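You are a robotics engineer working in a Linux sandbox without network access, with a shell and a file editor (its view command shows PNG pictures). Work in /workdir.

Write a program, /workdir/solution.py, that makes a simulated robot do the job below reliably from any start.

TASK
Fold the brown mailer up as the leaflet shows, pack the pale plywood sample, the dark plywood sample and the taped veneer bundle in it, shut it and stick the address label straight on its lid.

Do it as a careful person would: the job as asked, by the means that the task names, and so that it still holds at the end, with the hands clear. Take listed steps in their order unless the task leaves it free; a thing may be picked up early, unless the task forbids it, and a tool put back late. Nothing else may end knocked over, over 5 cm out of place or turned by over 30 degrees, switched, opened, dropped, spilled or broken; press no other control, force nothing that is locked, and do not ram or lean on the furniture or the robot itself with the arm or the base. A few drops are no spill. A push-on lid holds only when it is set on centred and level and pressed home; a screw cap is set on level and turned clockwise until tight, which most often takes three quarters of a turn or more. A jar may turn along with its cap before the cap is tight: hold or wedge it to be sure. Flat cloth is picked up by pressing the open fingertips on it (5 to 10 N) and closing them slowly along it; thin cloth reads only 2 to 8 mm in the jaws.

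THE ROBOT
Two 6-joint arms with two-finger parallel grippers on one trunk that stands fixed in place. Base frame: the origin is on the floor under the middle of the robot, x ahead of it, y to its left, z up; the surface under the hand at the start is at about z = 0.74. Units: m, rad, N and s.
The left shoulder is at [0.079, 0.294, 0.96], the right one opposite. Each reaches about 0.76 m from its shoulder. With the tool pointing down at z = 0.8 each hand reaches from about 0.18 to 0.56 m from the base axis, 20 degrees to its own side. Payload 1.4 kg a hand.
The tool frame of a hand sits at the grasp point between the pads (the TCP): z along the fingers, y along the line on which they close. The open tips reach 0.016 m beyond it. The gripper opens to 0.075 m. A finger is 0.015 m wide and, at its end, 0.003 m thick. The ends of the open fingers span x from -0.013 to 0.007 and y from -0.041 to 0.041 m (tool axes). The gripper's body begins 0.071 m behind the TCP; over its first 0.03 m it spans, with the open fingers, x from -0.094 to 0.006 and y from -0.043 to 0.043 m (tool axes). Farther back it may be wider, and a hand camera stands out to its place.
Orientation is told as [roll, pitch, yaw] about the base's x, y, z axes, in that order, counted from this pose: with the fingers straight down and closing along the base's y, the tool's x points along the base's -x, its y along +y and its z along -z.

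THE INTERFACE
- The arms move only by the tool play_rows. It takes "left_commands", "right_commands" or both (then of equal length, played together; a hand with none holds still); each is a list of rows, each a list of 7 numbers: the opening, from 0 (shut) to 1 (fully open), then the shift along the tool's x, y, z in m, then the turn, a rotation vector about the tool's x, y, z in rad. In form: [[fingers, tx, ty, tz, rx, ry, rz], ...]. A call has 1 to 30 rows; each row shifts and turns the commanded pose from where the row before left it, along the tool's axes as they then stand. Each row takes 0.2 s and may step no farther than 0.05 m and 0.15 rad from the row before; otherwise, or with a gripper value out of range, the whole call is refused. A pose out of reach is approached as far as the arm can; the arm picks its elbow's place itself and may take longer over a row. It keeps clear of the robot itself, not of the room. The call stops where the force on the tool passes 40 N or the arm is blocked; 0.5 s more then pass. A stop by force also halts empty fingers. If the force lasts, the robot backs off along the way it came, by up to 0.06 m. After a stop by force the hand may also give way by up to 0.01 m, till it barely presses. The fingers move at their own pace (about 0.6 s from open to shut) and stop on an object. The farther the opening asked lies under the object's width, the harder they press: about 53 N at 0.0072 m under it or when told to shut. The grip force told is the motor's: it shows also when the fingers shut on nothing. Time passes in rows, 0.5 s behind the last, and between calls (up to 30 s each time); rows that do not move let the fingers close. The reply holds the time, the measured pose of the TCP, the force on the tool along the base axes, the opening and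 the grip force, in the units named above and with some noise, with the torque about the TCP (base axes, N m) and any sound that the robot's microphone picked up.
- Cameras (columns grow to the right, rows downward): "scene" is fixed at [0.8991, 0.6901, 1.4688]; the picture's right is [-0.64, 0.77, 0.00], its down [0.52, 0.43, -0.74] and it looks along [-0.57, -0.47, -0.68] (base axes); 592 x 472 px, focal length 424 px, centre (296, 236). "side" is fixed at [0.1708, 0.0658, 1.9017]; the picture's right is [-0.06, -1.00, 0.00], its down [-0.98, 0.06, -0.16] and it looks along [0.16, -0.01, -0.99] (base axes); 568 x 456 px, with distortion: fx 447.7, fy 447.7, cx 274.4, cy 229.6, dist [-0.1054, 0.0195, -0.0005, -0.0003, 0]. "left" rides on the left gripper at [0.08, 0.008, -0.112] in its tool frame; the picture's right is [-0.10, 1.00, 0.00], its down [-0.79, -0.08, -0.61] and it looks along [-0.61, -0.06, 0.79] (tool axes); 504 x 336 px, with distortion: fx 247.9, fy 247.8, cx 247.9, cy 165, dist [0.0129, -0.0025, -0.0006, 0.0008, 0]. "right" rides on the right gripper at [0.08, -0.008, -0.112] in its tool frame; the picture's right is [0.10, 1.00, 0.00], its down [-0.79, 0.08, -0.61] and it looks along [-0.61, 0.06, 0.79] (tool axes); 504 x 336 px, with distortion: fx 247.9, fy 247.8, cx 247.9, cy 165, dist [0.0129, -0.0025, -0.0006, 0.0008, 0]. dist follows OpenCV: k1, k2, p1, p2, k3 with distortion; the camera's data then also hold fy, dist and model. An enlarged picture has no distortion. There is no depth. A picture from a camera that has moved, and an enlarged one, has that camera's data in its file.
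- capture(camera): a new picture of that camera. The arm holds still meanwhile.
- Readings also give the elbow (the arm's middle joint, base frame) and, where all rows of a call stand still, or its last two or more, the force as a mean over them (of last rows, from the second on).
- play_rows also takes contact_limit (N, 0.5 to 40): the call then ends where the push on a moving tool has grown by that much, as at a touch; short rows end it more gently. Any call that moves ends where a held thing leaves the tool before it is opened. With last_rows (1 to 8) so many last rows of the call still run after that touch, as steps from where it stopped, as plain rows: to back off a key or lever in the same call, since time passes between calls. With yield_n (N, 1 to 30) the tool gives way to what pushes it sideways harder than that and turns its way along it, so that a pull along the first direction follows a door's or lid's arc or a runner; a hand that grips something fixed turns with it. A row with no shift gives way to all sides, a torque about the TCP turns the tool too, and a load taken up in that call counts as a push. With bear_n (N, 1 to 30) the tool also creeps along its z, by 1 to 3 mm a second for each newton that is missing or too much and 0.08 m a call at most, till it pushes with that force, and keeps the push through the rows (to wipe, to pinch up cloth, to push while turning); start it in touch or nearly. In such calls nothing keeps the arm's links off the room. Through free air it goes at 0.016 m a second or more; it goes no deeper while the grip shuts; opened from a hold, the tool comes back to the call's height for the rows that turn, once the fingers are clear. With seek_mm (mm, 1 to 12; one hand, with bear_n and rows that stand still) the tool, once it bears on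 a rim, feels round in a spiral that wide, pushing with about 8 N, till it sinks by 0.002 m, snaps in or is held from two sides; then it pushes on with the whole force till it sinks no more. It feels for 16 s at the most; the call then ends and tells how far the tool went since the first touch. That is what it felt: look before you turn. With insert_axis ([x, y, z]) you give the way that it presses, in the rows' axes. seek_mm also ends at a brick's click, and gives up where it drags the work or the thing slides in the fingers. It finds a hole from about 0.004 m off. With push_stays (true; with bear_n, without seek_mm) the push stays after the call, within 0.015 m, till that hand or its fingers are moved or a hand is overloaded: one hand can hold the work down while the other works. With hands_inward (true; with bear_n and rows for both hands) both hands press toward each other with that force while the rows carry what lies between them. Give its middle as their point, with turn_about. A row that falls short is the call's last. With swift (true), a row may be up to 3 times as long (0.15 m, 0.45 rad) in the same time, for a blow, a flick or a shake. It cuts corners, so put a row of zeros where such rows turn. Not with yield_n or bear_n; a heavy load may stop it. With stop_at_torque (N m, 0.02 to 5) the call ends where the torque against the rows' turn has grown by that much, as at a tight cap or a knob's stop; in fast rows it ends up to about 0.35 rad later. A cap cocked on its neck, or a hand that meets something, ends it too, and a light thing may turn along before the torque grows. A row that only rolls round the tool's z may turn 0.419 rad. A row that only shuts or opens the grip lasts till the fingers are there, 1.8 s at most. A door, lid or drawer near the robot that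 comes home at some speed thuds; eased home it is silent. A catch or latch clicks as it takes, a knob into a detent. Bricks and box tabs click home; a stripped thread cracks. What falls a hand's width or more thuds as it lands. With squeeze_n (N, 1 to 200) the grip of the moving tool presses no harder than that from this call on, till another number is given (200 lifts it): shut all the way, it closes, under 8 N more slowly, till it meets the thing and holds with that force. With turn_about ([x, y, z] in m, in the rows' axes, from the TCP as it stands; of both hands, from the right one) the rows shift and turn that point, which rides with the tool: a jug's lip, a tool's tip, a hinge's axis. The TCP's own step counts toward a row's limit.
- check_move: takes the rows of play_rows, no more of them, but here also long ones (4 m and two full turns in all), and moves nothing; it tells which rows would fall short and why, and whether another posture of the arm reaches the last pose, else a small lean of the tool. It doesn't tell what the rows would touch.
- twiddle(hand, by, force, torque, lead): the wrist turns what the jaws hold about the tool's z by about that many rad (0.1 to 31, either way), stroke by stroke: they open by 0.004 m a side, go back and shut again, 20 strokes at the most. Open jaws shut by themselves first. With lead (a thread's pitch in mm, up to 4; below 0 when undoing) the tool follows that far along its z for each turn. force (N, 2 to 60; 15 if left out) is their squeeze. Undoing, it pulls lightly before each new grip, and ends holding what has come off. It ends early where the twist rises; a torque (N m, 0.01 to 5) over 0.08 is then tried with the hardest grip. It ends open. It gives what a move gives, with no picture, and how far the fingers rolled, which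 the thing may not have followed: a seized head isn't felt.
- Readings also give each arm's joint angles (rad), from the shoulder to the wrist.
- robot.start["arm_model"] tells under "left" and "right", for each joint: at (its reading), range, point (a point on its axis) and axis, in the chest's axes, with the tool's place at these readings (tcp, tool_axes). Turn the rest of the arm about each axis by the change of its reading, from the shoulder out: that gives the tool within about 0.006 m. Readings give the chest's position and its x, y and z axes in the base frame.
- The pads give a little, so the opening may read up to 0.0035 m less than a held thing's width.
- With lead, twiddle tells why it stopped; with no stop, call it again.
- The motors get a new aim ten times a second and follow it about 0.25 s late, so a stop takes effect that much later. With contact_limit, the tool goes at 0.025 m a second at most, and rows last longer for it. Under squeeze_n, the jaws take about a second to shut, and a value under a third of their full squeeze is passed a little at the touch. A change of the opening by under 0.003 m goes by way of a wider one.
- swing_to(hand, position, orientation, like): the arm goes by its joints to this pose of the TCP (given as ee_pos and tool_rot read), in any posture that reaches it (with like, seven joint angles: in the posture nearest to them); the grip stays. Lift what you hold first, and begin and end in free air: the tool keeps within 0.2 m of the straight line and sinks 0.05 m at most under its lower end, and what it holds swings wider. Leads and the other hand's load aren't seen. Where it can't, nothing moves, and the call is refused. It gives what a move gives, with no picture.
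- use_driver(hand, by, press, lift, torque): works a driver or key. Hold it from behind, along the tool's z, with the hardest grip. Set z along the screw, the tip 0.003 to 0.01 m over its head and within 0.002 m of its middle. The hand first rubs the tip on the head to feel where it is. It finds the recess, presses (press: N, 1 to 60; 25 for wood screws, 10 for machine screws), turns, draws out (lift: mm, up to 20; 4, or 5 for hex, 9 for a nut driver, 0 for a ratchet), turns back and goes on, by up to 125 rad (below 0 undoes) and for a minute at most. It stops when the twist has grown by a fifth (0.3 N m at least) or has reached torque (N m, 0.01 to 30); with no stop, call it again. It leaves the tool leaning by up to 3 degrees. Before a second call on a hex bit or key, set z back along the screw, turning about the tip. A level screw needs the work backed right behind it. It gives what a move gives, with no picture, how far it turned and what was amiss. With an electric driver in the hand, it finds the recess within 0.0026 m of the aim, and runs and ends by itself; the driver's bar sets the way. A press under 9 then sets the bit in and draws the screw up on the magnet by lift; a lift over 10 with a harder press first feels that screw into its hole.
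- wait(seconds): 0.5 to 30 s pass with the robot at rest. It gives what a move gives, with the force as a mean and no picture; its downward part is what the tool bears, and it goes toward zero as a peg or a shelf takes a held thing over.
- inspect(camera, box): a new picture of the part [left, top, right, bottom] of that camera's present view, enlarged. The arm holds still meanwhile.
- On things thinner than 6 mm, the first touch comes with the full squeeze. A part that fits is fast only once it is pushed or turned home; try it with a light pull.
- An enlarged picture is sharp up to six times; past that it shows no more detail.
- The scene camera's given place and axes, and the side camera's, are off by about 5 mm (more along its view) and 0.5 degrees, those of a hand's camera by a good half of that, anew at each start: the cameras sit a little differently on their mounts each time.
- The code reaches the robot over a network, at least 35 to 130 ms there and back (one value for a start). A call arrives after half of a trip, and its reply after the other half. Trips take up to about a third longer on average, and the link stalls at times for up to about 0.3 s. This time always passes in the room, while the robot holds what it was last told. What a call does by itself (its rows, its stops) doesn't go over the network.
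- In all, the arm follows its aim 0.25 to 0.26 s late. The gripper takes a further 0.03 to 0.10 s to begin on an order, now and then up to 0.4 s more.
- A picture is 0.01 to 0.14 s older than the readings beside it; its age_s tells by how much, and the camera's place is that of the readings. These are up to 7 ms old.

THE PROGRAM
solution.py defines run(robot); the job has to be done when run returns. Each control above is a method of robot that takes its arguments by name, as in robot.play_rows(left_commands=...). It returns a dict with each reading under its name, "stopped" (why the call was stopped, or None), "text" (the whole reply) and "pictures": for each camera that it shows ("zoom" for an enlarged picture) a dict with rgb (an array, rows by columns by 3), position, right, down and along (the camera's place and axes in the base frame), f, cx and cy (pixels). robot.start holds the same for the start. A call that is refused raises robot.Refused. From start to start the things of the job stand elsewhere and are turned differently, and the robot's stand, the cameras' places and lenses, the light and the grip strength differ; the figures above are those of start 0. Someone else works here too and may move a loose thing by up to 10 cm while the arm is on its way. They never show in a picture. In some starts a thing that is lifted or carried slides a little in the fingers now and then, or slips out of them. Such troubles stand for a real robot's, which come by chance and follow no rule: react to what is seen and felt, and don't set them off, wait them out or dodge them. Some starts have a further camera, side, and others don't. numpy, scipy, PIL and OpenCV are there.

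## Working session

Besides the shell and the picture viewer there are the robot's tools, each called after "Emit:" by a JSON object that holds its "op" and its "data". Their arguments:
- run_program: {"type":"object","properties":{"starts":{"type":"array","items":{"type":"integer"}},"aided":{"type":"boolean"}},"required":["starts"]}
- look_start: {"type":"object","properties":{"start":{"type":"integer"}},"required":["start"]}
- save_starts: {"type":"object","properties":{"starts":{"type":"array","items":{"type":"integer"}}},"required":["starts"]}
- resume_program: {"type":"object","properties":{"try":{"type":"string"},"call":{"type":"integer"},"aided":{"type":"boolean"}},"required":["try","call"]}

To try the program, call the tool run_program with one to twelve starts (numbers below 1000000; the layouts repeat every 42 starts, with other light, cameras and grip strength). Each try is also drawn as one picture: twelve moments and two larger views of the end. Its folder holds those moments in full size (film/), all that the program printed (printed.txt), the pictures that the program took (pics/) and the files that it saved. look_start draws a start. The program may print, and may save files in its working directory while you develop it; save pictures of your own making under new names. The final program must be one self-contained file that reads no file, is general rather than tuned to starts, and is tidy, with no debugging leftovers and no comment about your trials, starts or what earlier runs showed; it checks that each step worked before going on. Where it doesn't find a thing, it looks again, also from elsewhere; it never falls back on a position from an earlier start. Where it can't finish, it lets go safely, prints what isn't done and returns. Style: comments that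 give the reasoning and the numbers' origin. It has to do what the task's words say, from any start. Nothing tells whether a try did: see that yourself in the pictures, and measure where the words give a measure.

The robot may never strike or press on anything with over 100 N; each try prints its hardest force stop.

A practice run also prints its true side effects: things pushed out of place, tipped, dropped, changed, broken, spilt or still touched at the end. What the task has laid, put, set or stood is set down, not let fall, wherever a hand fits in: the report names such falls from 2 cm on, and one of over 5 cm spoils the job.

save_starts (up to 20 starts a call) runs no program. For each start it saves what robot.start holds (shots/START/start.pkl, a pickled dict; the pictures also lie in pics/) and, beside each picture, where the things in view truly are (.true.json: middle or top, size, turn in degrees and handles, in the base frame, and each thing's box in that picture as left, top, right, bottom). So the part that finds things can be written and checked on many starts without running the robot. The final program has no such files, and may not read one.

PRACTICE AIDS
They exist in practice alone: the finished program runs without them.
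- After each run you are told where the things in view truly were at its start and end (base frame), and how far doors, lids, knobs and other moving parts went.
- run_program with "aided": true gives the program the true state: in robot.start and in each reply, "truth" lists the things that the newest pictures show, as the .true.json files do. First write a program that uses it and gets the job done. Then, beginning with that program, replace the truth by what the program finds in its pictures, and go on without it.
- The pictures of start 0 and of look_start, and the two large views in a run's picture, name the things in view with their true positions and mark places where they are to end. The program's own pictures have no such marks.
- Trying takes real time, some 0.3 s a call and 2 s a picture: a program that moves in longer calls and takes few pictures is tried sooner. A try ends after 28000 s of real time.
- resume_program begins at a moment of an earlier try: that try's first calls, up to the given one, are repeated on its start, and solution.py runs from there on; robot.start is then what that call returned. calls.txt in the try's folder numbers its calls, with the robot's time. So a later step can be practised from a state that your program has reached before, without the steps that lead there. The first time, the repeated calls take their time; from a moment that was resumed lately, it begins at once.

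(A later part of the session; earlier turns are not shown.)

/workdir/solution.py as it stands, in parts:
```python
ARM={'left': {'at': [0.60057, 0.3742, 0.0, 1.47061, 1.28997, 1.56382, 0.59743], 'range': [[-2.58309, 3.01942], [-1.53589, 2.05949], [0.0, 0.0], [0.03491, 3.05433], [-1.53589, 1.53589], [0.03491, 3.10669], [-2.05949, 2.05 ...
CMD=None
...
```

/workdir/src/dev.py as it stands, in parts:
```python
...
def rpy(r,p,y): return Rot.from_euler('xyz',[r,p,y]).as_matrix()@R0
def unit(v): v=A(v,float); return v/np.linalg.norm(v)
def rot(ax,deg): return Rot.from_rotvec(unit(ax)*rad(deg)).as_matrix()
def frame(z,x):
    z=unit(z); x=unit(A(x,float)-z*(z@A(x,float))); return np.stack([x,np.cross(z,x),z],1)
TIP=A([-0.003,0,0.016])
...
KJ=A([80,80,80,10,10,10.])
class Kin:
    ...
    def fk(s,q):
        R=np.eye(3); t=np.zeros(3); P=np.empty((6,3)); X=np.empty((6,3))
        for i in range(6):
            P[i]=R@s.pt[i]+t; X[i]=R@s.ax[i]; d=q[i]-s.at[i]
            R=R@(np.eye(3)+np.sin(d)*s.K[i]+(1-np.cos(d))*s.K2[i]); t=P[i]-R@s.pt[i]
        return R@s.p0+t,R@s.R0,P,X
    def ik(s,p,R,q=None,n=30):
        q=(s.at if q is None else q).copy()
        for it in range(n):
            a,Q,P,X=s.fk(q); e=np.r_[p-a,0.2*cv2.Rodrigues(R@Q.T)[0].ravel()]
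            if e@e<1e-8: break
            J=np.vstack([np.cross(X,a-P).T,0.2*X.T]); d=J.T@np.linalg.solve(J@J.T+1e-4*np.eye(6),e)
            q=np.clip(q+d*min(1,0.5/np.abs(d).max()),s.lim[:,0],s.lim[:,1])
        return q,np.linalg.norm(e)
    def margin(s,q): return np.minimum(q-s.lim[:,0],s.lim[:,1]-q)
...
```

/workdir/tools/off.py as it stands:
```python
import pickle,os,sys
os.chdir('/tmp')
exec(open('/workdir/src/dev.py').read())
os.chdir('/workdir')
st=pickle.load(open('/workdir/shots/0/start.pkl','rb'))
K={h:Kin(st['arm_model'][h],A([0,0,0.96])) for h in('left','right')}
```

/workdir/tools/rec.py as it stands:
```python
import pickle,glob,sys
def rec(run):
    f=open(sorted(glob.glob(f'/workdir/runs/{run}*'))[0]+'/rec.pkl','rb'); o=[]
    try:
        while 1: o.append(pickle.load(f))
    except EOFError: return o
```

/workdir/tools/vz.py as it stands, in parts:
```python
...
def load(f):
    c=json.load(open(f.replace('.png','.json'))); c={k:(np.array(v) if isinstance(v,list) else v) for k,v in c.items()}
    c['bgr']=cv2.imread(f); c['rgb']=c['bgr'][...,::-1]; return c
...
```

View /workdir/view/s.png

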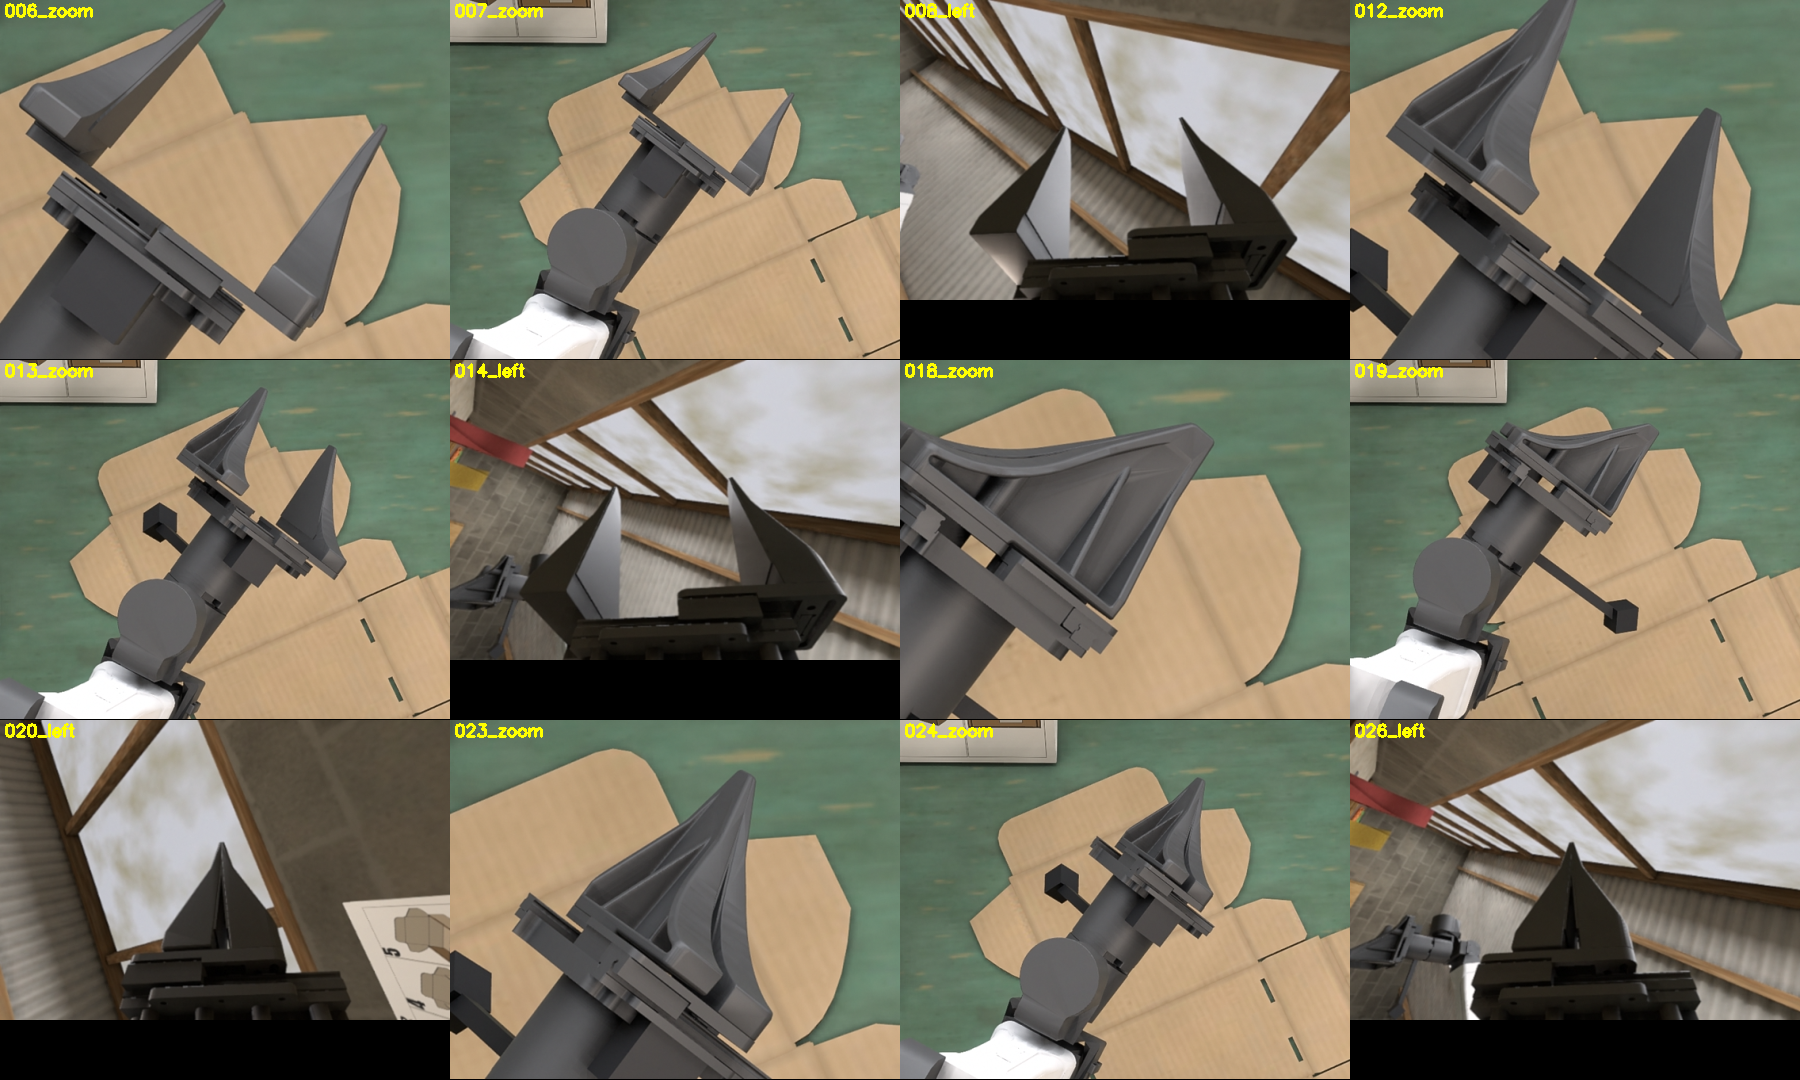

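```bash
cd /workdir; cat > src/geo.py <<'EOF'
# ---- blank model (mm, box frame; origin on the table under the middle of the base) ----
def _mirror(half): return half+[(-x,y) for x,y in half[::-1]]
def _arc(cx,cy,r,a,b,n=4): return [(cx+r*np.cos(t),cy+r*np.sin(t)) for t in rad(np.linspace(a,b,n))]
PANELS={
 'base':(None,None,None,_mirror([(103.3,-61.5),(103.3,61.5)])),
 'fw':('base',(0,-61.5),(0,-1),_mirror([(0,-114.6),(7.8,-117.8),(11,-125.6),(101.2,-125.6),(101.2,-61.5)])[:-1]),
 'bw':('base',(0,61.5),(0,1),_mirror([(101.2,61.5),(101.2,124.3)])),
 'l':('bw',(0,124.3),(0,1),_mirror([(93.4,124.3),(93.4,244.2)])),
 'tf':('l',(0,244.2),(0,1),_mirror([(88.2,244.2)]+_arc(65.2,280.2,23,0,90))),
}
for _n,_s in (('r',1),('l',-1)):
    _m=lambda P,t=1:[(_s*x,t*y) for x,y in P]
    _ear=[(100,66),(154.6,66),(158.6,70),(158.6,107.6),(133.4,121.2),(100,123.6)]
    PANELS[_n+'fe']=('fw',(_s*100,0),(_s,0),_m(_ear,-1))
    PANELS[_n+'be']=('bw',(_s*100,0),(_s,0),_m(_ear))
    PANELS[_n+'ow']=('base',(_s*103.3,0),(_s,0),_m([(103.3,-63.2),(166.3,-63.2),(166.3,63.2),(103.3,63.2)]))
    PANELS[_n+'wt']=(_n+'ow',(_s*166.3,0),(_s,0),_m([(166.3,-59),(173.1,-59),(173.1,59),(166.3,59)]))
    PANELS[_n+'iw']=(_n+'wt',(_s*173.1,0),(_s,0),_m([(173.1,-58.8),(235.8,-56.2),(235.8,56.2),(173.1,58.8)]))
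    PANELS[_n+'lw']=('l',(_s*92,0),(_s,0),_m([(92,238.8),(147,220),(147,178.8),(132.6,155.6),(120.6,140.8),(110.6,133.6),(100.6,129.6),(92,128.4)]))
def fold(ang):
    """rotation and shift that take each flat panel's points to where they are at these crease angles"""
    T={}
    for n,(par,at,out,_) in PANELS.items():
        if par is None: T[n]=(np.eye(3),np.zeros(3)); continue
        h=A([at[0],at[1],1.5]); R=rot([out[1],-out[0],0],ang.get(n,0)); Rp,tp=T[par]
        T[n]=(Rp@R,Rp@(h-R@h)+tp)
    return T
def on(ang,n,x,y,z=1.5): R,t=fold(ang)[n]; return R@A([x,y,z])+t
EOF
cat > tools/plan.py <<'EOF'
import sys
exec(open('/workdir/tools/off.py').read()); exec(open('/workdir/src/geo.py').read())
from scipy.spatial import cKDTree
def _edge(P,step=5):
    P=A(P,float); return np.vstack([np.linspace(a,b,max(2,int(np.linalg.norm(b-a)/step)+1)) for a,b in zip(P,np.roll(P,-1,0))])
def _box(lo,hi,st=10):
    g=np.stack(np.meshgrid(*[np.linspace(a,b,max(2,int((b-a)/st)+1)) for a,b in zip(lo,hi)]),-1).reshape(-1,3)
    return g[((g==lo)|(g==hi)).any(1)]
_prof=_edge([(4,16),(-9,16),(-20,2),(-33,-12),(-45,-25),(-60,-38),(-87,-48),(-87,-62),(6,-62)],4)
_th=np.interp(_prof[:,1],[-62,-48,-30,-10,0,16],[24,22,14,8,6,3])
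_body=np.vstack([_box([-94,-45,-88],[6,45,-64]),[(-44+31*np.cos(a),31*np.sin(a),z) for a in np.linspace(0,6.28,16) for z in range(-170,-87,10)]])
_cam=np.vstack([_box([68,-18,-128],[96,18,-100]),np.linspace([-14,0,-128],[70,0,-118],10)])
def hand(o):
    f={s:np.vstack([np.c_[_prof[:,0],s*(o/2+k*_th),_prof[:,1]] for k in (0,1)]) for s in (1,-1)}
    return {'f+':f[1],'f-':f[-1],'body':_body,'cam':_cam}
def armpts(P):
    out=[]
    for i,r in ((1,38),(2,35),(3,38)):
        out+=[np.r_[p,r] for p in np.linspace(P[i]*1000,P[i+1]*1000,12)]
    return A(out)
class Scene:
    def __init__(s,cx=0.36,cy=0,yaw=-90): s.c=A([cx,cy,0.74])*1000; s.M=rot([0,0,1],yaw); s.q={}
    def place(s,h,tip,R,g=0,F=None,pt=TIP):
        Rw=s.M@R; p=(s.c+s.M@A(tip,float))/1000-Rw@pt; best=None
        seeds=[s.q.get(h)]+[A([np.arctan2(p[1]-K[h].pt[0][1],p[0]-0.06),0.6,1.5,0.8,1.57,r]) for r in (0,1.5,-1.5)]
        for q0 in seeds:
            if q0 is None: continue
            q,e=K[h].ik(p,Rw,q0,60)
            if best is None or e<best[1]: best=(q,e)
            if e<2e-4: break
        q,e=best; s.q[h]=q
        if F is not None and e<2e-4:
            a,Q,P,X=K[h].fk(q); qc=q+np.cross(X,a+Q@pt-P)@(s.M@A(F,float))/KJ
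        else: qc=q
        def pts(q):
            a,Q,P,X=K[h].fk(q); H={k:(v@Q.T+a*1000-s.c)@s.M for k,v in hand(75*g).items()}
            ar=armpts(P); ar[:,:3]=(ar[:,:3]-s.c)@s.M; return H,ar
        H,ar=pts(q); Hc,arc=pts(qc)
        m=np.minimum(K[h].margin(q),K[h].margin(qc))
        return dict(h=h,q=q,e=e*1000,m=np.degrees(m),H=H,arm=ar,Hc=Hc,armc=arc)
def pdist(X,ang,names=None):
    """distance from points X to each panel's surface"""
    T=fold(ang); out={}
    for n,(_,_,_,poly) in PANELS.items():
        if names and n not in names: continue
        R,t=T[n]; L=(X-t)@R; P=A(poly,float); a=P; b=np.roll(P,-1,0); d=b-a
        u=np.clip(((L[:,None,:2]-a)*d).sum(-1)/np.maximum((d*d).sum(-1),1e-9),0,1); e=np.linalg.norm(L[:,None,:2]-a-u[...,None]*d,axis=-1).min(1)
        y=L[:,1:2]; cr=((a[:,1]>y)!=(b[:,1]>y))&(L[:,0:1]<a[:,0]+(y-a[:,1])*d[:,0]/np.where(d[:,1]==0,1e-9,d[:,1]))
        e[cr.sum(1)%2==1]=0; out[n]=np.hypot(e,L[:,2]-1.5)-1.5
    return out
def spheres(H,ar): X=np.vstack(list(H.values())); return np.vstack([np.c_[X,np.zeros(len(X))],ar])
def gap(a,b):
    out=[]
    for k,l in(('H','arm'),('Hc','armc')):
        U=spheres(a[k],a[l])[::1]; V=spheres(b[k],b[l])
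        out.append((np.linalg.norm(U[::2,None,:3]-V[None,::2,:3],axis=-1)-U[::2,None,3]-V[None,::2,3]).min())
    return out
def report(S,a,ang,lim=12,tag=''):
    o=f"{tag} {a['h'][0].upper()} "+(f"UNREACH {a['e']:.0f} " if a['e']>0.5 else '')+f"jm{a['m'].min():.0f}@{a['m'].argmin()+1} "
    for k,X in a['H'].items():
        if X[:,2].min()<lim: o+=f"{k}:table{X[:,2].min():.0f} "
        for n,d in pdist(X,ang).items():
            if d.min()<lim: o+=f"{k}:{n}{d.min():.0f} "
    ar=a['arm']
    for n,d in pdist(ar[:,:3],ang).items():
        if (d-ar[:,3]).min()<lim: o+=f"arm:{n}{(d-ar[:,3]).min():.0f} "
    if (ar[:,2]-ar[:,3]).min()<20: o+=f"arm:table{(ar[:,2]-ar[:,3]).min():.0f} "
    for k in('H','Hc'):
        W=np.vstack(list(a[k].values()))@S.M.T+S.c; pl=np.hypot(np.maximum(W[:,0]-140,0),np.maximum(np.abs(W[:,2]-885)-35,0)).min()
        if pl<30: o+=f"plate{k[1:]}{pl:.0f} "
    return o
def draw(S,items,ang,views=((0,90),(0,0),(90,0)),sc=0.9,W=500):
    ims=[]
    for az,el in views:
        d=-A([np.sin(rad(az))*np.cos(rad(el)),-np.cos(rad(az))*np.cos(rad(el)),np.sin(rad(el))]); r=A([np.cos(rad(az)),np.sin(rad(az)),0]); u=np.cross(r,d)
        pr=lambda X:np.c_[W/2+sc*X@r,W*(0.5 if el>60 else 0.85)-sc*X@u].astype(np.int32)
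        im=np.full((W,W,3),255,np.uint8); T=fold(ang)
        for n,(_,_,_,poly) in PANELS.items():
            R,t=T[n]; cv2.polylines(im,[pr(np.c_[A(poly),np.full(len(poly),1.5)]@R.T+t)],True,(40,100,160),1,cv2.LINE_AA)
        for a in items:
            col=(200,60,0) if a['h']=='left' else (0,0,200)
            for X in a['H'].values():
                for p in pr(X): cv2.circle(im,tuple(int(v) for v in p),1,col,-1)
            for p,rr in zip(pr(a['arm'][:,:3]),a['arm'][:,3]): cv2.circle(im,tuple(int(v) for v in p),int(rr*sc),(190,190,190),1)
        ims.append(im)
    return np.hstack(ims)
def aim(u,cam):
    """tool pointing along u with the camera side as near to cam as may be"""
    return frame(u,cam)
def jaw(u,y,cam):
    """tool along u, closing line as near to y as may be, camera on the side of cam"""
    u=unit(u); x=unit(np.cross(y,u)); return frame(u,x*np.sign(x@A(cam,float)))
def dirv(tilt,az): return A([np.sin(rad(tilt))*np.cos(rad(az)),np.sin(rad(tilt))*np.sin(rad(az)),-np.cos(rad(tilt))])
EOF
cat > /tmp/t.py <<'EOF'
exec(open('/workdir/tools/plan.py').read())
# which pointing directions are reachable for the right hand at some places (best roll free)
for (x,y,z) in [(0.45,-0.15,0.75),(0.42,-0.08,0.79),(0.40,-0.03,0.79),(0.25,-0.05,0.75),(0.35,-0.24,0.75),(0.35,-0.05,0.80)]:
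    S=Scene(x,y,0); print((x,y,z),'azimuth',round(np.degrees(np.arctan2(y+0.3,x-0.06))))
    for az in range(-60,240,30):
        o=[]
        for tilt in (15,30,45,55,65):
            best=-1
            for roll in range(0,360,60):
                R=frame(dirv(tilt,az),[0,0,1])@rot([0,0,1],roll); S.q={}
                a=S.place('right',[0,0,(z-0.74)*1000],R)
                if a['e']<0.5: best=max(best,a['m'][:5].min())
            o.append(int(best))
        print('   az',az,o)
EOF
time python3 /tmp/t.py
```

```text
(0.45, -0.15, 0.75) azimuth 21
   az -60 [47, 47, 43, 34, 27]
   az -30 [63, 63, 48, 39, 29]
   az 0 [64, 56, 43, 36, 18]
   az 30 [66, 54, 38, 31, 10]
   az 60 [64, 65, 52, 44, 37]
   az 90 [54, 58, 43, 33, 23]
   az 120 [41, 32, 21, 8, -1]
   az 150 [29, 8, -1, -1, -1]
   az 180 [21, -1, -1, -1, -1]
   az 210 [21, -1, -1, -1, -1]
(0.42, -0.08, 0.79) azimuth 31
   az -60 [36, 31, 22, 16, 3]
   az -30 [51, 58, 45, 34, 24]
   az 0 [59, 63, 50, 43, 38]
   az 30 [59, 57, 39, 30, 19]
   az 60 [59, 62, 48, 41, 36]
   az 90 [52, 59, 45, 35, 25]
   az 120 [37, 33, 26, 21, 8]
   az 150 [27, 10, -1, -1, -1]
   az 180 [14, -1, -1, -1, -1]
   az 210 [14, -1, -1, -1, -1]
(0.4, -0.03, 0.79) azimuth 38
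   az -60 [31, 23, 13, 2, -1]
   az -30 [45, 51, 43, 33, 23]
   az 0 [56, 67, 53, 45, 40]
   az 30 [63, 60, 43, 34, 23]
   az 60 [60, 62, 47, 40, 30]
   az 90 [53, 62, 48, 39, 29]
   az 120 [38, 38, 34, 29, 22]
   az 150 [28, 14, -1, -1, -1]
   az 180 [14, -1, -1, -1, -1]
   az 210 [11, -1, -1, -1, -1]
(0.25, -0.05, 0.75) azimuth 53
   az -60 [51, 38, 22, 11, -1]
   az -30 [56, 56, 46, 39, 33]
   az 0 [52, 45, 41, 34, 24]
   az 30 [45, 30, 19, 15, 2]
   az 60 [44, 27, 13, 7, -1]
   az 90 [48, 37, 29, 25, 26]
   az 120 [56, 53, 43, 34, 25]
   az 150 [53, 48, 36, 26, 14]
   az 180 [46, 29, 12, -1, -1]
   az 210 [39, 18, -1, -1, -1]
(0.35, -0.24, 0.75) azimuth 12
   az -60 [52, 52, 44, 36, 28]
   az -30 [45, 35, 28, 27, 25]
   az 0 [40, 24, 10, 5, -1]
   az 30 [40, 25, 13, 9, -1]
   az 60 [46, 38, 33, 33, 24]
   az 90 [54, 56, 45, 38, 32]
   az 120 [51, 43, 28, 17, 5]
   az 150 [44, 27, 9, -1, -1]
   az 180 [41, 20, 0, -1, -1]
   az 210 [41, 21, 0, -1, -1]
(0.35, -0.05, 0.8) azimuth 41
   az -60 [36, 28, 17, 7, -1]
   az -30 [48, 52, 43, 33, 24]
   az 0 [57, 58, 48, 41, 32]
   az 30 [60, 48, 31, 22, 15]
   az 60 [58, 49, 34, 26, 21]
   az 90 [57, 61, 47, 39, 29]
   az 120 [44, 44, 41, 35, 27]
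   az 150 [34, 23, 8, -1, -1]
   az 180 [23, 3, -1, -1, -1]
   az 210 [19, -1, -1, -1, -1]
real	0m35.235s
user	0m34.775s
sys	0m0.380s
```

```bash
cd /workdir; cat > /tmp/t.py <<'EOF'
exec(open('/workdir/tools/plan.py').read()); sys.path.insert(0,'tools')
from rec import rec
for r in rec('027')[::3]:
    l=r[2]; q=A(l['right_joint angles'])[[0,1,3,4,5,6]]; a,Q,_,_=K['right'].fk(q)
    p,R,g=r[1]['right']; qc,e=K['right'].ik(p,R,q)
    print(r[0],((a-l['right_ee_pos'])*1000).round(1),np.degrees(Rot.from_matrix(Q@rpy(*l['right_tool_rot']).T).as_rotvec()).round(1),'dq',np.degrees(qc-q).round(1),l['right_force'])
print(rec('027')[3][2]['text'])
EOF
python3 /tmp/t.py; cat runs/017*/log.txt | tail -15
```

```text
above [ 0.2 -0.2 -0.1] [ 0.   0.1 -0.1] dq [ 0.2  0.6  0.1 -0.1 -0.3 -0.4] [-2.4, -0.7, -0.8]
press [-0.2 -0.3  0.1] [-0.1 -0.  -0. ] dq [-0.3  5.7  2.9  2.4 -0.4  0.2] [-0.6, 0.7, 20.9]
tilt [ 0.1 -0.   0.4] [ 0.1 -0.  -0.1] dq [-0.7  6.2  2.4 -5.8  1.  -0.8] [-2.2, -0.2, 21.1]
touch [ 0.2 -0.2  0.1] [ 0.  -0.1 -0.1] dq [ 0.   1.4  0.1 -0.3  0.3  0.2] [-1.6, -0.6, 3.8]
shift [ 0.2  0.1 -0.2] [-0. -0. -0.] dq [-0.5  6.   3.6  4.8 -2.4  1.1] [-0.8, 1.3, 20.5]
above [-0.   0.6  0.4] [ 0.1 -0.1 -0. ] dq [ 0.1 -0.4  0.5 -0.4  0.2 -0. ] [1.1, 0.6, -0.1]
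fork [ 0.2 -0.1 -0.1] [-0.  -0.1 -0. ] dq [-0.3 -0.3 -0.   2.3 -0.6  0.6] [-1.1, -0.5, 0.8]
top90 [0.2 0.1 0.1] [ 0. -0.  0.] dq [-0.7  1.6  0.2  1.5 -1.1  0.4] [-2.0, 0.2, 2.2]
centre [-0.  -0.2 -0.1] [-0.  0. -0.] dq [-0.1  0.6 -0.3 -0.4  0.1 -0.3] [-1.0, 0.0, 0.7]
top115 [-0.6 -0.3  0. ] [-0.   0.1  0. ] dq [-0.1  1.2 -0.2  1.   2.   0.5] [-1.9, -1.7, 2.3]
centre [0.  0.  0.5] [ 0.1 -0.   0. ] dq [-0.1  0.3  0.3 -0.3  0.2  0.2] [1.0, -1.8, 0.8]
top135 [ 0.3 -0.1 -0.3] [ 0.1 -0.1 -0. ] dq [-0.2  1.7 -0.7 -1.6  2.1  0.2] [-3.3, -1.6, 2.7]
centre [-0.1  0.1  0.2] [ 0.1 -0.1 -0.1] dq [ 0.2 -0.5  0.8 -1.1  0.1  0.3] [1.4, 0.9, -1.0]
top148 [-0.3 -0.1 -0. ] [-0.1  0.1 -0. ] dq [-0.5  3.  -0.3 -3.2  2.3  0.6] [-5.1, -0.7, 9.6]
centre [0.3 0.3 0.2] [ 0.  -0.1  0.1] dq [-0.  -0.5  0.6 -0.6  0.3  0.2] [2.2, 0.2, -2.5]
t: 6.7
left_ee_pos: [0.3699, 0.226, 0.9539]
left_tool_rot: [-0.002, 0.007, -0.483]
left_force: [0.4, -0.7, -0.3]
left_wrist_torque: [0.0, 0.01, 0.02]
left_opening: 0.0
left_grasp_force: 40.9
left_joint angles: [0.264, 0.353, 0.0, 1.513, 1.283, 1.571, -0.22]
left_elbow: [0.1681, 0.272, 1.2076]
right_ee_pos: [0.3695, -0.0896, 0.7569]
right_tool_rot: [-0.038, -0.242, 1.619]
right_force: [-0.6, 0.7, 20.9]
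right_wrist_torque: [-0.05, -0.19, -0.05]
right_opening: 0.0752
right_grasp_force: 0.0
right_joint angles: [0.613, 0.623, 0.0, 1.941, 0.414, 1.389, -0.986]
right_elbow: [0.2021, -0.1995, 1.1731]
right joints allow a turn about the tool's z of: [3.142, -1.047]
chest position: [-0.0002, 0.0001, 0.9599]
chest axes: [[1.0, 0.0, 0.0003], [0.0, 1.0, -0.0001], [-0.0003, 0.0001, 1.0]]
a6 t=20.4 R [  26.2 -122.3    8.8] d[ 13. -37. -19.] F[-0.8 -3.3 -1.7] o0.0 box[-1.  0.  1.]-88/0 
a10 t=21.1 R [ 16.4 -96.8  24.5] d[  2.3 -10.5  -6.4] F[ 0.2 -2.2  0. ] o0.0 box[-1.  0.  1.]-88/0 
a15 t=22.1 R [ 16.1 -93.8  27.4] d[ 0.7 -6.4 -7.4] F[-0.3  0.  -1.8] o0.0 box[-1.  0.  1.]-88/0 
a20 t=22.9 R [ 17.5 -93.   32.1] d[ 0.9 -5.  -6.4] F[-0.3  0.4 -0.7] o0.0 box[-1.  0.  1.]-88/0 
a30 t=24.0 R [ 20.2 -92.7  39.4] d[ 1.4 -4.4 -6.3] F[ 0.3  0.5 -0.5] o0.0 box[-1.  0.  1.]-88/0 
a40 t=24.9 R [ 22.3 -90.   46.2] d[ 1.6 -3.1 -5.9] F[-0.1 -0.9 -0.7] o0.0 box[-1.  0.  1.]-88/0 
a50 t=25.9 R [ 23.6 -85.9  54.2] d[ 1.3 -2.3 -3.4] F[-1.1 -1.1 -0.9] o0.0 box[-1.  0.  1.]-88/0 
a60 t=26.9 R [ 23.7 -79.1  63.8] d[ 0.3 -0.4  1.7] F[ 0.8 -2.  -0.7] o0.0 box[-1.  0.  1.]-88/0 
a70 t=27.9 R [ 24.6 -72.9  67.4] d[ 0.4 -0.7  1.9] F[ 1.9 -3.6 -0.2] o0.0 box[-1.  0.  1.]-88/0 
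a80 t=29.1 R [ 25.  -64.5  69.8] d[ 0.3 -0.4  2.2] F[ 1.  -1.6 -1.1] o0.0 box[-1.  0.  1.]-88/0 
both t=29.1 L [-5.6  8.3  7.3] d[56.4 59.9 75.2] F[ 1.2  1.8 19.3] o74.8 R [ 25.  -64.5  69.8] d[ 0.3 -0.4  2.2] F[ 1.  -1.6 -1.1] o0.0 box[-1.  0.  1.]-88/0 
off t=30.7 R [ 25.3 -97.1  97.8] d[ 1.3  2.9 -2.2] F[ 0.4  0.4 -0.4] o0.0 box[-1.  0.  1.]-88/0 
 t=34.3 L [-5.6  8.2  7.3] d[56.4 59.8 75.2] F[ 0.8  1.3 19.6] o74.8 R [ 25.1 -97.4  97.9] d[ 1.1  2.6 -2.1] F[0.1 1.7 0. ] o0.0 box[-1.  0.  1.]-88/0 
 t=37.9 L [-5.6  8.2  7.3] d[56.4 59.8 75.2] F[ 0.2  2.9 19.3] o74.8 R [ 25.1 -97.5  97.9] d[ 1.1  2.5 -2.1] F[-1.1  1.2 -1. ] o0.0 box[-1.  0.  1.]-88/0 
 t=41.4 L [-5.6  8.2  7.3] d[56.4 59.8 75.2] F[ 1.   2.3 18. ] o74.8 R [ 25.  -97.6  98. ] d[ 1.   2.4 -2. ] F[-0.3  1.1 -0.7] o0.0 box[-1.  0.  1.]-88/0 
```

```bash
cd /workdir; cat > /tmp/t.py <<'EOF'
exec(open('/workdir/tools/plan.py').read()); sys.path.insert(0,'tools')
from rec import rec
import glob
D=[]
for d in sorted(glob.glob('runs/0*')):
    if not os.path.exists(d+'/rec.pkl'): continue
    prev={}
    for r in rec(os.path.basename(d)):
        l=r[2]
        for h in('left','right'):
            q=A(l[h+'_joint angles'])[[0,1,3,4,5,6]]; p,R,g=r[1][h]; qc,e=K[h].ik(p,R,q); a,Q,P,X=K[h].fk(q)
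            if h in prev and a[2]>0.775 and np.abs(qc-q).max()<rad(1.6) and np.abs(q-prev[h]).max()>0.03 and r[0] in('above','off',''): D.append((d[5:],h,np.degrees(qc-q),np.degrees(q-prev[h]),q))
            prev[h]=q
print(len(D))
for j in range(6):
    x=A([d[3][j] for d in D]); y=A([d[2][j] for d in D])
    for nm,m in(('++',x>10),('+',(x>2)&(x<=10)),('-',(x<-2)&(x>=-10)),('--',x<-10)):
        if m.any(): print(j+1,nm,m.sum(),y[m].mean().round(2),y[m].std().round(2),end=' | ')
    print()
EOF
python3 /tmp/t.py
```

```text
44
1 ++ 6 0.24 0.1 | 1 + 21 0.23 0.09 | 
2 ++ 4 0.72 0.15 | 2 + 13 0.74 0.06 | 2 - 1 -0.42 0.0 | 2 -- 23 -0.53 0.37 | 
3 ++ 23 0.4 0.23 | 3 + 18 0.36 0.2 | 3 -- 1 -0.71 0.0 | 
4 + 1 0.19 0.0 | 4 - 4 -0.35 0.21 | 4 -- 39 -0.28 0.24 | 
5 ++ 18 0.43 0.16 | 5 + 7 0.34 0.15 | 5 -- 1 -0.48 0.0 | 
6 ++ 5 0.4 0.13 | 6 + 19 0.38 0.2 | 6 - 1 -0.37 0.0 | 6 -- 1 -0.64 0.0 | 
```

```bash
cd /workdir
cat > src/lib.py <<'EOF'
import numpy as np, cv2, time, pickle, os
from scipy.spatial.transform import Rotation as Rot
np.set_printoptions(precision=3,suppress=True,linewidth=200)
A=np.array; rad=np.radians; deg=np.degrees
LOG=open('log.txt','w'); REC=open('rec.pkl','wb')
def log(*a): print(*a,file=LOG,flush=True)
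def unit(v): v=A(v,float); return v/np.linalg.norm(v)
def expm(v): return cv2.Rodrigues(A(v,float))[0]
def logm(R): return Rot.from_matrix(R).as_rotvec()
def rot(ax,d): return expm(unit(ax)*rad(d))
def frame(z,x):
    z=unit(z); x=unit(A(x,float)-z*(z@A(x,float))); return np.stack([x,np.cross(z,x),z],1)
def jaw(u,y,cam):
    u=unit(u); x=unit(np.cross(y,u)); return frame(u,x*np.sign(x@A(cam,float)))
def dirv(tilt,az): return A([np.sin(rad(tilt))*np.cos(rad(az)),np.sin(rad(tilt))*np.sin(rad(az)),-np.cos(rad(tilt))])
X,Y,Z=np.eye(3)
TIP=A([-3.,0,16]); KJ=A([80,80,80,10,10,10.]); DEAD=rad([.24,.68,.42,.3,.4,.4]); TABLE=740.
class Short(Exception): pass
class Kin:
    def __init__(s,m,chest):
        u=[i for i,(a,b) in enumerate(m['range']) if b>a]; s.u=u
        s.at=A(m['at'])[u]; s.lim=A(m['range'])[u]; s.pt=(A(m['point'])[u]+chest)*1000; s.ax=A([unit(m['axis'][i]) for i in u])
        s.p0=(A(m['tcp'])+chest)*1000; s.R0=Rot.from_matrix(A(m['tool_axes']).T).as_matrix()
        s.K=[np.cross(np.eye(3),a) for a in s.ax]; s.K2=[k@k for k in s.K]
    def fk(s,q):
        R=np.eye(3); t=np.zeros(3); P=np.empty((6,3)); W=np.empty((6,3))
        for i in range(6):
            P[i]=R@s.pt[i]+t; W[i]=R@s.ax[i]; d=q[i]-s.at[i]
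            R=R@(np.eye(3)+np.sin(d)*s.K[i]+(1-np.cos(d))*s.K2[i]); t=P[i]-R@s.pt[i]
        return R@s.p0+t,R@s.R0,P,W
    def ik(s,p,R,q,n=40):
        q=q.copy()
        for it in range(n):
            a,Q,P,W=s.fk(q); e=np.r_[p-a,200*cv2.Rodrigues(R@Q.T)[0].ravel()]
            if e@e<.01: break
            J=np.vstack([np.cross(W,a-P).T,200*W.T]); d=J.T@np.linalg.solve(J@J.T+100*np.eye(6),e)
            q=np.clip(q+d*min(1,0.5/np.abs(d).max()),s.lim[:,0]+.01,s.lim[:,1]-.01)
        return q,np.linalg.norm(e)
class G:
    """goal of a hand: tool point pt at p with axes R (box frame), opening g in mm, pressing with F"""
    def __init__(s,p,R,g=0,F=(0,0,0),pt=TIP): s.p=A(p,float); s.R=R; s.g=g; s.F=A(F,float); s.pt=A(pt,float)
    def but(s,**k):
        d=dict(p=s.p,R=s.R,g=s.g,F=s.F,pt=s.pt); d.update(k); return G(**d)
    def by(s,*d,**k): return s.but(p=s.p+A(d),**k)
class Arm:
    def __init__(s,h,start):
        s.h=h; s.kin=Kin(start['arm_model'][h] if 'arm_model' in start else ARM[h],A([0,0,0.96])); s.read(start); s.g=s.opening; s.rest()
    def read(s,l):
        s.qm=A(l[s.h+'_joint angles'])[s.kin.u]; s.opening=l[s.h+'_opening']*1000; s.force=A(l[s.h+'_force']); s.grip=l[s.h+'_grasp_force']
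    def rest(s):
        s.q=s.qm.copy(); s.qc=s.qm.copy(); s.F=np.zeros(3); s.play=np.zeros(6); s.bias=np.zeros(6); s.pt=TIP
    def state(s): return {k:getattr(s,k) for k in('q','qc','F','play','bias','pt','g')}
class Rig:
    def __init__(s,robot):
        s.r=robot; s.last=robot.start; s.arm={h:Arm(h,robot.start) for h in('left','right')}; s.th={}; s.ang={}
        for h,st in (CMD or {}).items(): s.arm[h].__dict__.update(st)
        s.cams=dict(robot.start['pictures']); s.truth()
    def truth(s):
        for t in s.last.get('truth',[]):
            s.th[t['name']]=t
            if 'now' in t: s.ang[''.join(w[0] for w in t['name'].split()[2:])]=t['now']
    def box(s):
        m=s.th['brown mailer']; s.set(m['centre'][0]*1000,m['centre'][1]*1000,m['yaw'])
    def set(s,x,y,yaw): s.c=A([x,y,TABLE]); s.yaw=yaw; s.M=rot(Z,yaw)
    def at(s,h,pt=TIP):
        p,R,_,_=s.arm[h].kin.fk(s.arm[h].qm); return s.M.T@(p+R@pt-s.c)
    def axes(s,h): return s.M.T@s.arm[h].kin.fk(s.arm[h].qm)[1]
    def trim(s,h,gain=1.):
        a=s.arm[h]; a.bias=a.bias+gain*(a.q-a.qm)
    def go(s,v=40,tag='',hold=0,w=0.12,**k):
        T={h:k.pop(h) for h in('left','right') if h in k}; T={h:(g if isinstance(g,list) else [g]) for h,g in T.items()}
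        seq={h:[] for h in T}; cur={h:s.arm[h].state() for h in T}
        for i in range(max(map(len,T.values()))):
            n=1; leg={}
            for h,gs in T.items():
                g=gs[min(i,len(gs)-1)]; c=cur[h]; p,R,_,_=s.arm[h].kin.fk(c['q']); p=p+R@g.pt
                dp=s.c+s.M@g.p-p; dr=logm(R.T@s.M@g.R); dF=s.M@g.F-c['F']; leg[h]=(g,p,R,dp,dr,dF,c['F'],c['g'])
                n=max(n,int(np.ceil(max(np.linalg.norm(dp)/v,np.linalg.norm(dr)/w,np.linalg.norm(dF)/5)-1e-3)))
            for h,(g,p,R,dp,dr,dF,F0,g0) in leg.items():
                kin=s.arm[h].kin
                for j in range(1,n+1):
                    u=j/n; c=cur[h]; Q=R@expm(dr*u); P=p+dp*u; q,e=kin.ik(P-Q@g.pt,Q,c['q'])
                    if e>3: raise Short(f'{tag} {h} ik {e:.0f} leg {i} {deg(q).round()}')
                    _,_,O,W=kin.fk(q); F=F0+dF*u; play=np.clip(c['play']+2*(q-c['q']),-DEAD,DEAD)
                    qc=np.clip(q+play+c['bias']+np.cross(W,P-O)@F/1000/KJ,kin.lim[:,0]+.005,kin.lim[:,1]-.005)
                    cur[h]=dict(q=q,qc=qc,F=F,play=play,bias=c['bias'],pt=g.pt,g=g0+(g.g-g0)*u); seq[h].append(cur[h])
        for h in seq: seq[h]+=[seq[h][-1]]*hold
        steps=[]; prev={h:s.arm[h].state() for h in T}
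        for i in range(len(seq[h])):
            ends={h:(s.arm[h].kin.fk(prev[h]['qc']),s.arm[h].kin.fk(seq[h][i]['qc'])) for h in T}
            n=int(np.ceil(max(max(np.linalg.norm(b[0]-a[0])/48,np.linalg.norm(logm(a[1].T@b[1]))/.145,1e-3) for a,b in ends.values())))
            for j in range(1,n+1): steps.append({h:dict(seq[h][i],qc=prev[h]['qc']+(seq[h][i]['qc']-prev[h]['qc'])*j/n) for h in T})
            prev={h:seq[h][i] for h in T}
        for i in range(0,len(steps),30):
            kw={h+'_commands':[] for h in T}
            for st in steps[i:i+30]:
                for h,c in st.items():
                    a=s.arm[h]; p,R,_,_=a.kin.fk(a.qc); p1,R1,_,_=a.kin.fk(c['qc']); a.__dict__.update(c)
                    kw[h+'_commands'].append([float(np.clip(c['g']/75,0,1)),*(R.T@(p1-p)/1000),*logm(R.T@R1)])
            s.last=s.r.play_rows(**kw,**k); s.truth()
            for a in s.arm.values(): a.read(s.last)
            extra=[l for l in s.last['text'].split('\n') if len(l)>100 or not l.startswith(('t:','left_','right_','chest','left joints','right joints','stops so far'))]
            if extra: log('   !!',extra)
            reset=any('commanded pose is now' in l for l in extra)
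            if reset:
                for h in T: s.arm[h].rest()
            pickle.dump((tag,{h:a.state() for h,a in s.arm.items()},{a:b for a,b in s.last.items() if a!='pictures'}),REC); REC.flush()
            if reset:
                if 'held thing' in s.last['stopped']: return s.go(v=v,tag=tag,hold=hold,w=w,**{h:g[-1] for h,g in T.items()},**k)
                break
            if any('reach' in l for l in extra): raise Short('short')
        if tag: s.show(tag,T)
    def show(s,tag='',T=('left','right')):
        o=f"{tag} {s.last['t']}"; f=lambda v:' '.join(f'{x:.0f}' for x in v)
        for h in T:
            a=s.arm[h]; p,R,_,_=a.kin.fk(a.q); t=s.at(h,a.pt)
            o+=f" {h[0].upper()}[{f(t)}] d[{f(t-s.M.T@(p+R@a.pt-s.c))}] F[{f(s.M.T@a.force)}] o{a.opening:.0f}"
        if 'brown mailer' in s.th:
            m=s.th['brown mailer']; o+=f" box[{f(s.M.T@(A(m['centre'])*1000-s.c))}]{m['yaw']-s.yaw:.0f}/{m['tilt']}"
        old=getattr(s,'shown',{}); log(o,' '.join(f'{k}={v:.0f}' for k,v in sorted(s.ang.items()) if abs(v-old.get(k,0))>0.9))
        s.shown={k:(v if abs(v-old.get(k,0))>0.9 else old.get(k,0)) for k,v in s.ang.items()}
    def zoom(s,cam,p=(0,0,30),w=400):
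        if cam not in s.cams: s.cams.update(s.r.capture(camera=cam)['pictures'])
        c=s.cams[cam]; d=(s.c+s.M@A(p,float))/1000-c['position']; z=d@c['along']; u=A([c['cx'],c['cy']])+c['f']*A([d@c['right'],d@c['down']])/z
        h=w/1000*c['f']/z/2; H,Wd=c['rgb'].shape[:2]
        s.last=s.r.inspect(camera=cam,box=[max(0,int(u[0]-h)),max(0,int(u[1]-h*.8)),min(Wd,int(u[0]+h)),min(H,int(u[1]+h*.8))]); s.truth()
EOF
cat > tools/mk.py <<'EOF'
# mk.py EXP [RUN CALL]: builds solution.py from lib.py + geo.py + ops.py + EXP; with RUN CALL embeds the commanded state at that call
import sys,pickle,glob,base64
pre='ARM=%r\nCMD=None\n'%pickle.load(open('/workdir/shots/41/start.pkl','rb'))['arm_model']
if len(sys.argv)>2:
    d=sorted(glob.glob(f'/workdir/runs/{sys.argv[2]}*'))[0]; n=int(sys.argv[3])
    t=float([l for l in open(d+'/calls.txt') if l.split()[0]==str(n)][0].split()[1])
    f=open(d+'/rec.pkl','rb'); best=None
    try:
        while 1:
            r=pickle.load(f)
            if r[2]['t']<=t+0.06: best=r
    except EOFError: pass
    print('resume after',best[0],best[2]['t']); pre+='import pickle,base64\nCMD=pickle.loads(base64.b64decode(%r))\n'%base64.b64encode(pickle.dumps(best[1]))
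open('/workdir/solution.py','w').write(pre+''.join(open(f'/workdir/src/{n}.py').read() for n in('lib','geo','ops',sys.argv[1])))
EOF
cat > /tmp/t.py <<'EOF'
exec(open('/workdir/tools/plan.py').read())
S=Scene(0.37,0,-90)
L=S.place('left',[-25,28,3],jaw(dirv(25,0),[0,1,0],[1,0,0]),0,[0,0,-25]); print(report(S,L,{'fw':170}))
for cam in(1,-1):
  for tilt,az in((45,90),(50,120),(50,135),(40,135)):
    print('cam',cam,tilt,az)
    u=dirv(tilt,az); R=jaw(u,np.cross(u,[1,0,0]),[cam,0,0]); sg=np.sign(R[2,1]); pB=TIP+A([0,-sg*0.020,0])
    for th,r in((4,75),(16,45),(90,50),(140,50),(175,50)):
        p=on({'fw':th},'fw',45,-61.5-r,0); F=fold({'fw':th})['fw'][0]@A([0,0,8.*th/120])
        a=S.place('right',p,R,40/75,F,pB); print('  ',th,report(S,a,{'fw':max(th,16)},6),np.round(gap(L,a)))
EOF
python3 /tmp/t.py
```

```text
 L jm0@6 f+:table0 f+:base-1 f-:table0 f-:base-1 
cam 1 45 90
   4  R jm44@3 f+:table3 plate0 platec0  [122.  93.]
   16  R jm44@3 f+:fw-1 plate0 platec0  [92. 64.]
   90  R jm44@5 f+:fw0 plate28  [70. 48.]
   140  R jm49@3 f+:fw-0  [35. 26.]
   175  R jm49@3 f+:table5 f+:base2 f+:fw-1  [18.  6.]
cam 1 50 120
   4  R jm18@3 f+:table1 plate0 platec0  [140.  95.]
   16  R jm19@3 f+:fw-1 plate0 platec0  [118.  67.]
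   90  R jm23@3 f+:fw-1 plate23  [77. 55.]
   140  R jm28@3 f+:fw-1  [50. 58.]
   175  R jm28@3 f+:table3 f+:base0 f+:fw-1  [53. 41.]
cam 1 50 135
   4  R jm11@3 f+:table0 plate0 platec0  [139.  93.]
   16  R jm13@3 f+:fw-1 plate0 platec1  [117.  65.]
   90  R jm19@3 f+:fw-1  [76. 56.]
   140  R jm25@3 f+:fw-1  [47. 69.]
   175  R jm25@3 f+:table3 f+:base-0 f+:fw-1  [44. 55.]
cam 1 40 135
   4  R jm18@3 f+:table1 plate0 platec0  [130.  90.]
   16  R jm22@3 f+:fw-1 plate21 platec22  [106.  62.]
   90  R jm29@3 f+:fw-1  [63. 52.]
   140  R jm35@3 f+:fw-1  [27. 58.]
   175  R jm34@3 f+:table3 f+:base0 f+:fw-1  [24. 41.]
cam -1 45 90
   4  R UNREACH 138 jm0@6 f+:fw-1 f-:table-12 plate0 platec0  [163. 119.]
   16  R UNREACH 107 jm0@6 f-:table-3 f-:fw-0 plate0 platec0  [131.  87.]
   90  R UNREACH 73 jm0@6 plate28 platec28  [92. 53.]
   140  R UNREACH 47 jm0@6 f-:fw-1  [60. 50.]
   175  R UNREACH 41 jm0@6 f-:table-1 f-:base-1 f-:fw-1  [61. 48.]
cam -1 50 120
   4  R UNREACH 50 jm0@6 f-:table-6 plate0 platec0  [146. 103.]
   16  R UNREACH 28 jm0@6 f-:table4 f-:fw-1 f-:rfe4 plate0 platec0  [121.  74.]
   90  R UNREACH 6 jm0@6 f-:fw-1  [83. 58.]
   140  R jm3@6 f-:fw-1  [71. 80.]
   175  R jm4@6 f-:table4 f-:base1 f-:fw-1 f-:rfe6  [66. 90.]
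cam -1 50 135
   4  R UNREACH 38 jm0@4 f+:fw-1 f-:table-17 body:table-1 plate0 platec0  [157. 113.]
   16  R UNREACH 10 jm0@6 f-:table5 f-:fw-1 f-:rfe3 plate9 platec9  [118.  71.]
   90  R jm1@6 f-:fw-1  [83. 58.]
   140  R jm5@6 f-:fw-1  [74. 81.]
   175  R jm6@6 f-:table-0 f-:base-0 f-:fw-1 f-:rfe-1 f-:row-1 body:table5 body:rfe5 body:row2 body:rwt2  [65. 91.]
cam -1 40 135
   4  R UNREACH 44 jm0@6 f+:fw4 f-:table-5 plate0 platec0  [143.  99.]
   16  R UNREACH 26 jm0@6 f-:table5 f-:fw-1 f-:rfe-1 plate24 platec24  [116.  71.]
   90  R UNREACH 7 jm0@6 f-:fw-1  [79. 55.]
   140  R jm2@6 f-:fw-1  [64. 78.]
   175  R jm3@6 f-:table3 f-:base0 f-:fw-1  [63. 74.]
```

```bash
cd /workdir; cat > src/ops.py <<'EOF'
def arc(n,th,x,r,off=0,ang=None):
    """point r from the hinge of wall n (front/back), x along it, off outside its outer face; and the inward normal"""
    R,t=fold(dict(ang or {},**{n:th}))[n]; s=-1 if n=='fw' else 1
    return R@A([x,s*(61.5+r),-off])+t,R[:,2]
def moment(th,k): return k*rad(min(th,0.45*th+5.5))
def touch(b,h,g,f=4,tag='touch'):
    b.go(**{h:g.by(0,0,22)}); b.go(**{h:g.by(0,0,-3,F=[0,0,-f])},v=8,tag=tag); p=g.p.copy(); p[2]=b.at(h,g.pt)[2]; return g.but(p=p)
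EOF
cat > src/x2.py <<'EOF'
def run(robot):
    b=Rig(robot); b.box(); x=50; rs=np.random.default_rng()
    H=G([-30,28,3],jaw(dirv(25,10),Y,-X),0)
    def RR(t,be=25): R=rot(X,t)@frame(dirv(be,180),X); return R
    sg=np.sign(RR(0)[1,1]); pB=TIP+A([0,-sg*15,0])
    b.go(left=H.by(0,0,60),right=G([x,-135,60],RR(5),30,pt=pB),tag='above')
    H=touch(b,'left',H); b.go(left=H.but(F=[0,0,-25]),tag='hold')
    for N,t in ((8,5),(14,5),(14,-5),(20,0)):
        b.box(); g=touch(b,'right',G([x,-136,0],RR(t),30,pt=pB)); z=g.p[2]
        b.go(right=G([x,-125.6,z],RR(t),30,[0,N,-3],pB),v=5,tag=f'edge N{N} t{t}'); y=b.at('right',pB)[1]
        def P(th): return G([x,y+64*(1-np.cos(rad(th))),z+64*np.sin(rad(th))],RR(t),30,[0,N,2 if th>4 else 0],pB)
        b.go(right=[P(a) for a in(2,4,7,10)],v=3,tag='lift')
        b.go(right=[P(a) for a in(15,20,25)],v=4,tag='lift')
        if b.ang['fw']>15: break
        b.go(right=G([x,-120,40],RR(t),30,pt=pB))
    else: return
    b.go(right=G(P(45).p,RR(20),30,[0,8,2],pB),v=6,tag='45')
    for th in(60,80,100,120,135,150,165,180,195):
        p,n=arc('fw',th,x,50); t=np.interp(th,[60,100,140],[30,30,15])
        b.go(right=G(p,RR(t),30,n*moment(th,.5)/.05,pB),v=8,tag=f'a{th}')
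    b.go(right=G(p,RR(t),30,[0,0,-25],pB),v=8,tag='press'); b.zoom('scene')
    b.go(right=[G(arc('fw',th,x,50)[0],RR(25),30,pt=pB) for th in(150,120,90,60)],v=15,tag='back')
    b.go(right=G([x,-110,100],RR(0),30,pt=pB),tag='off'); b.zoom('scene')
EOF
python3 tools/mk.py x2
```

```text
(no output)
```

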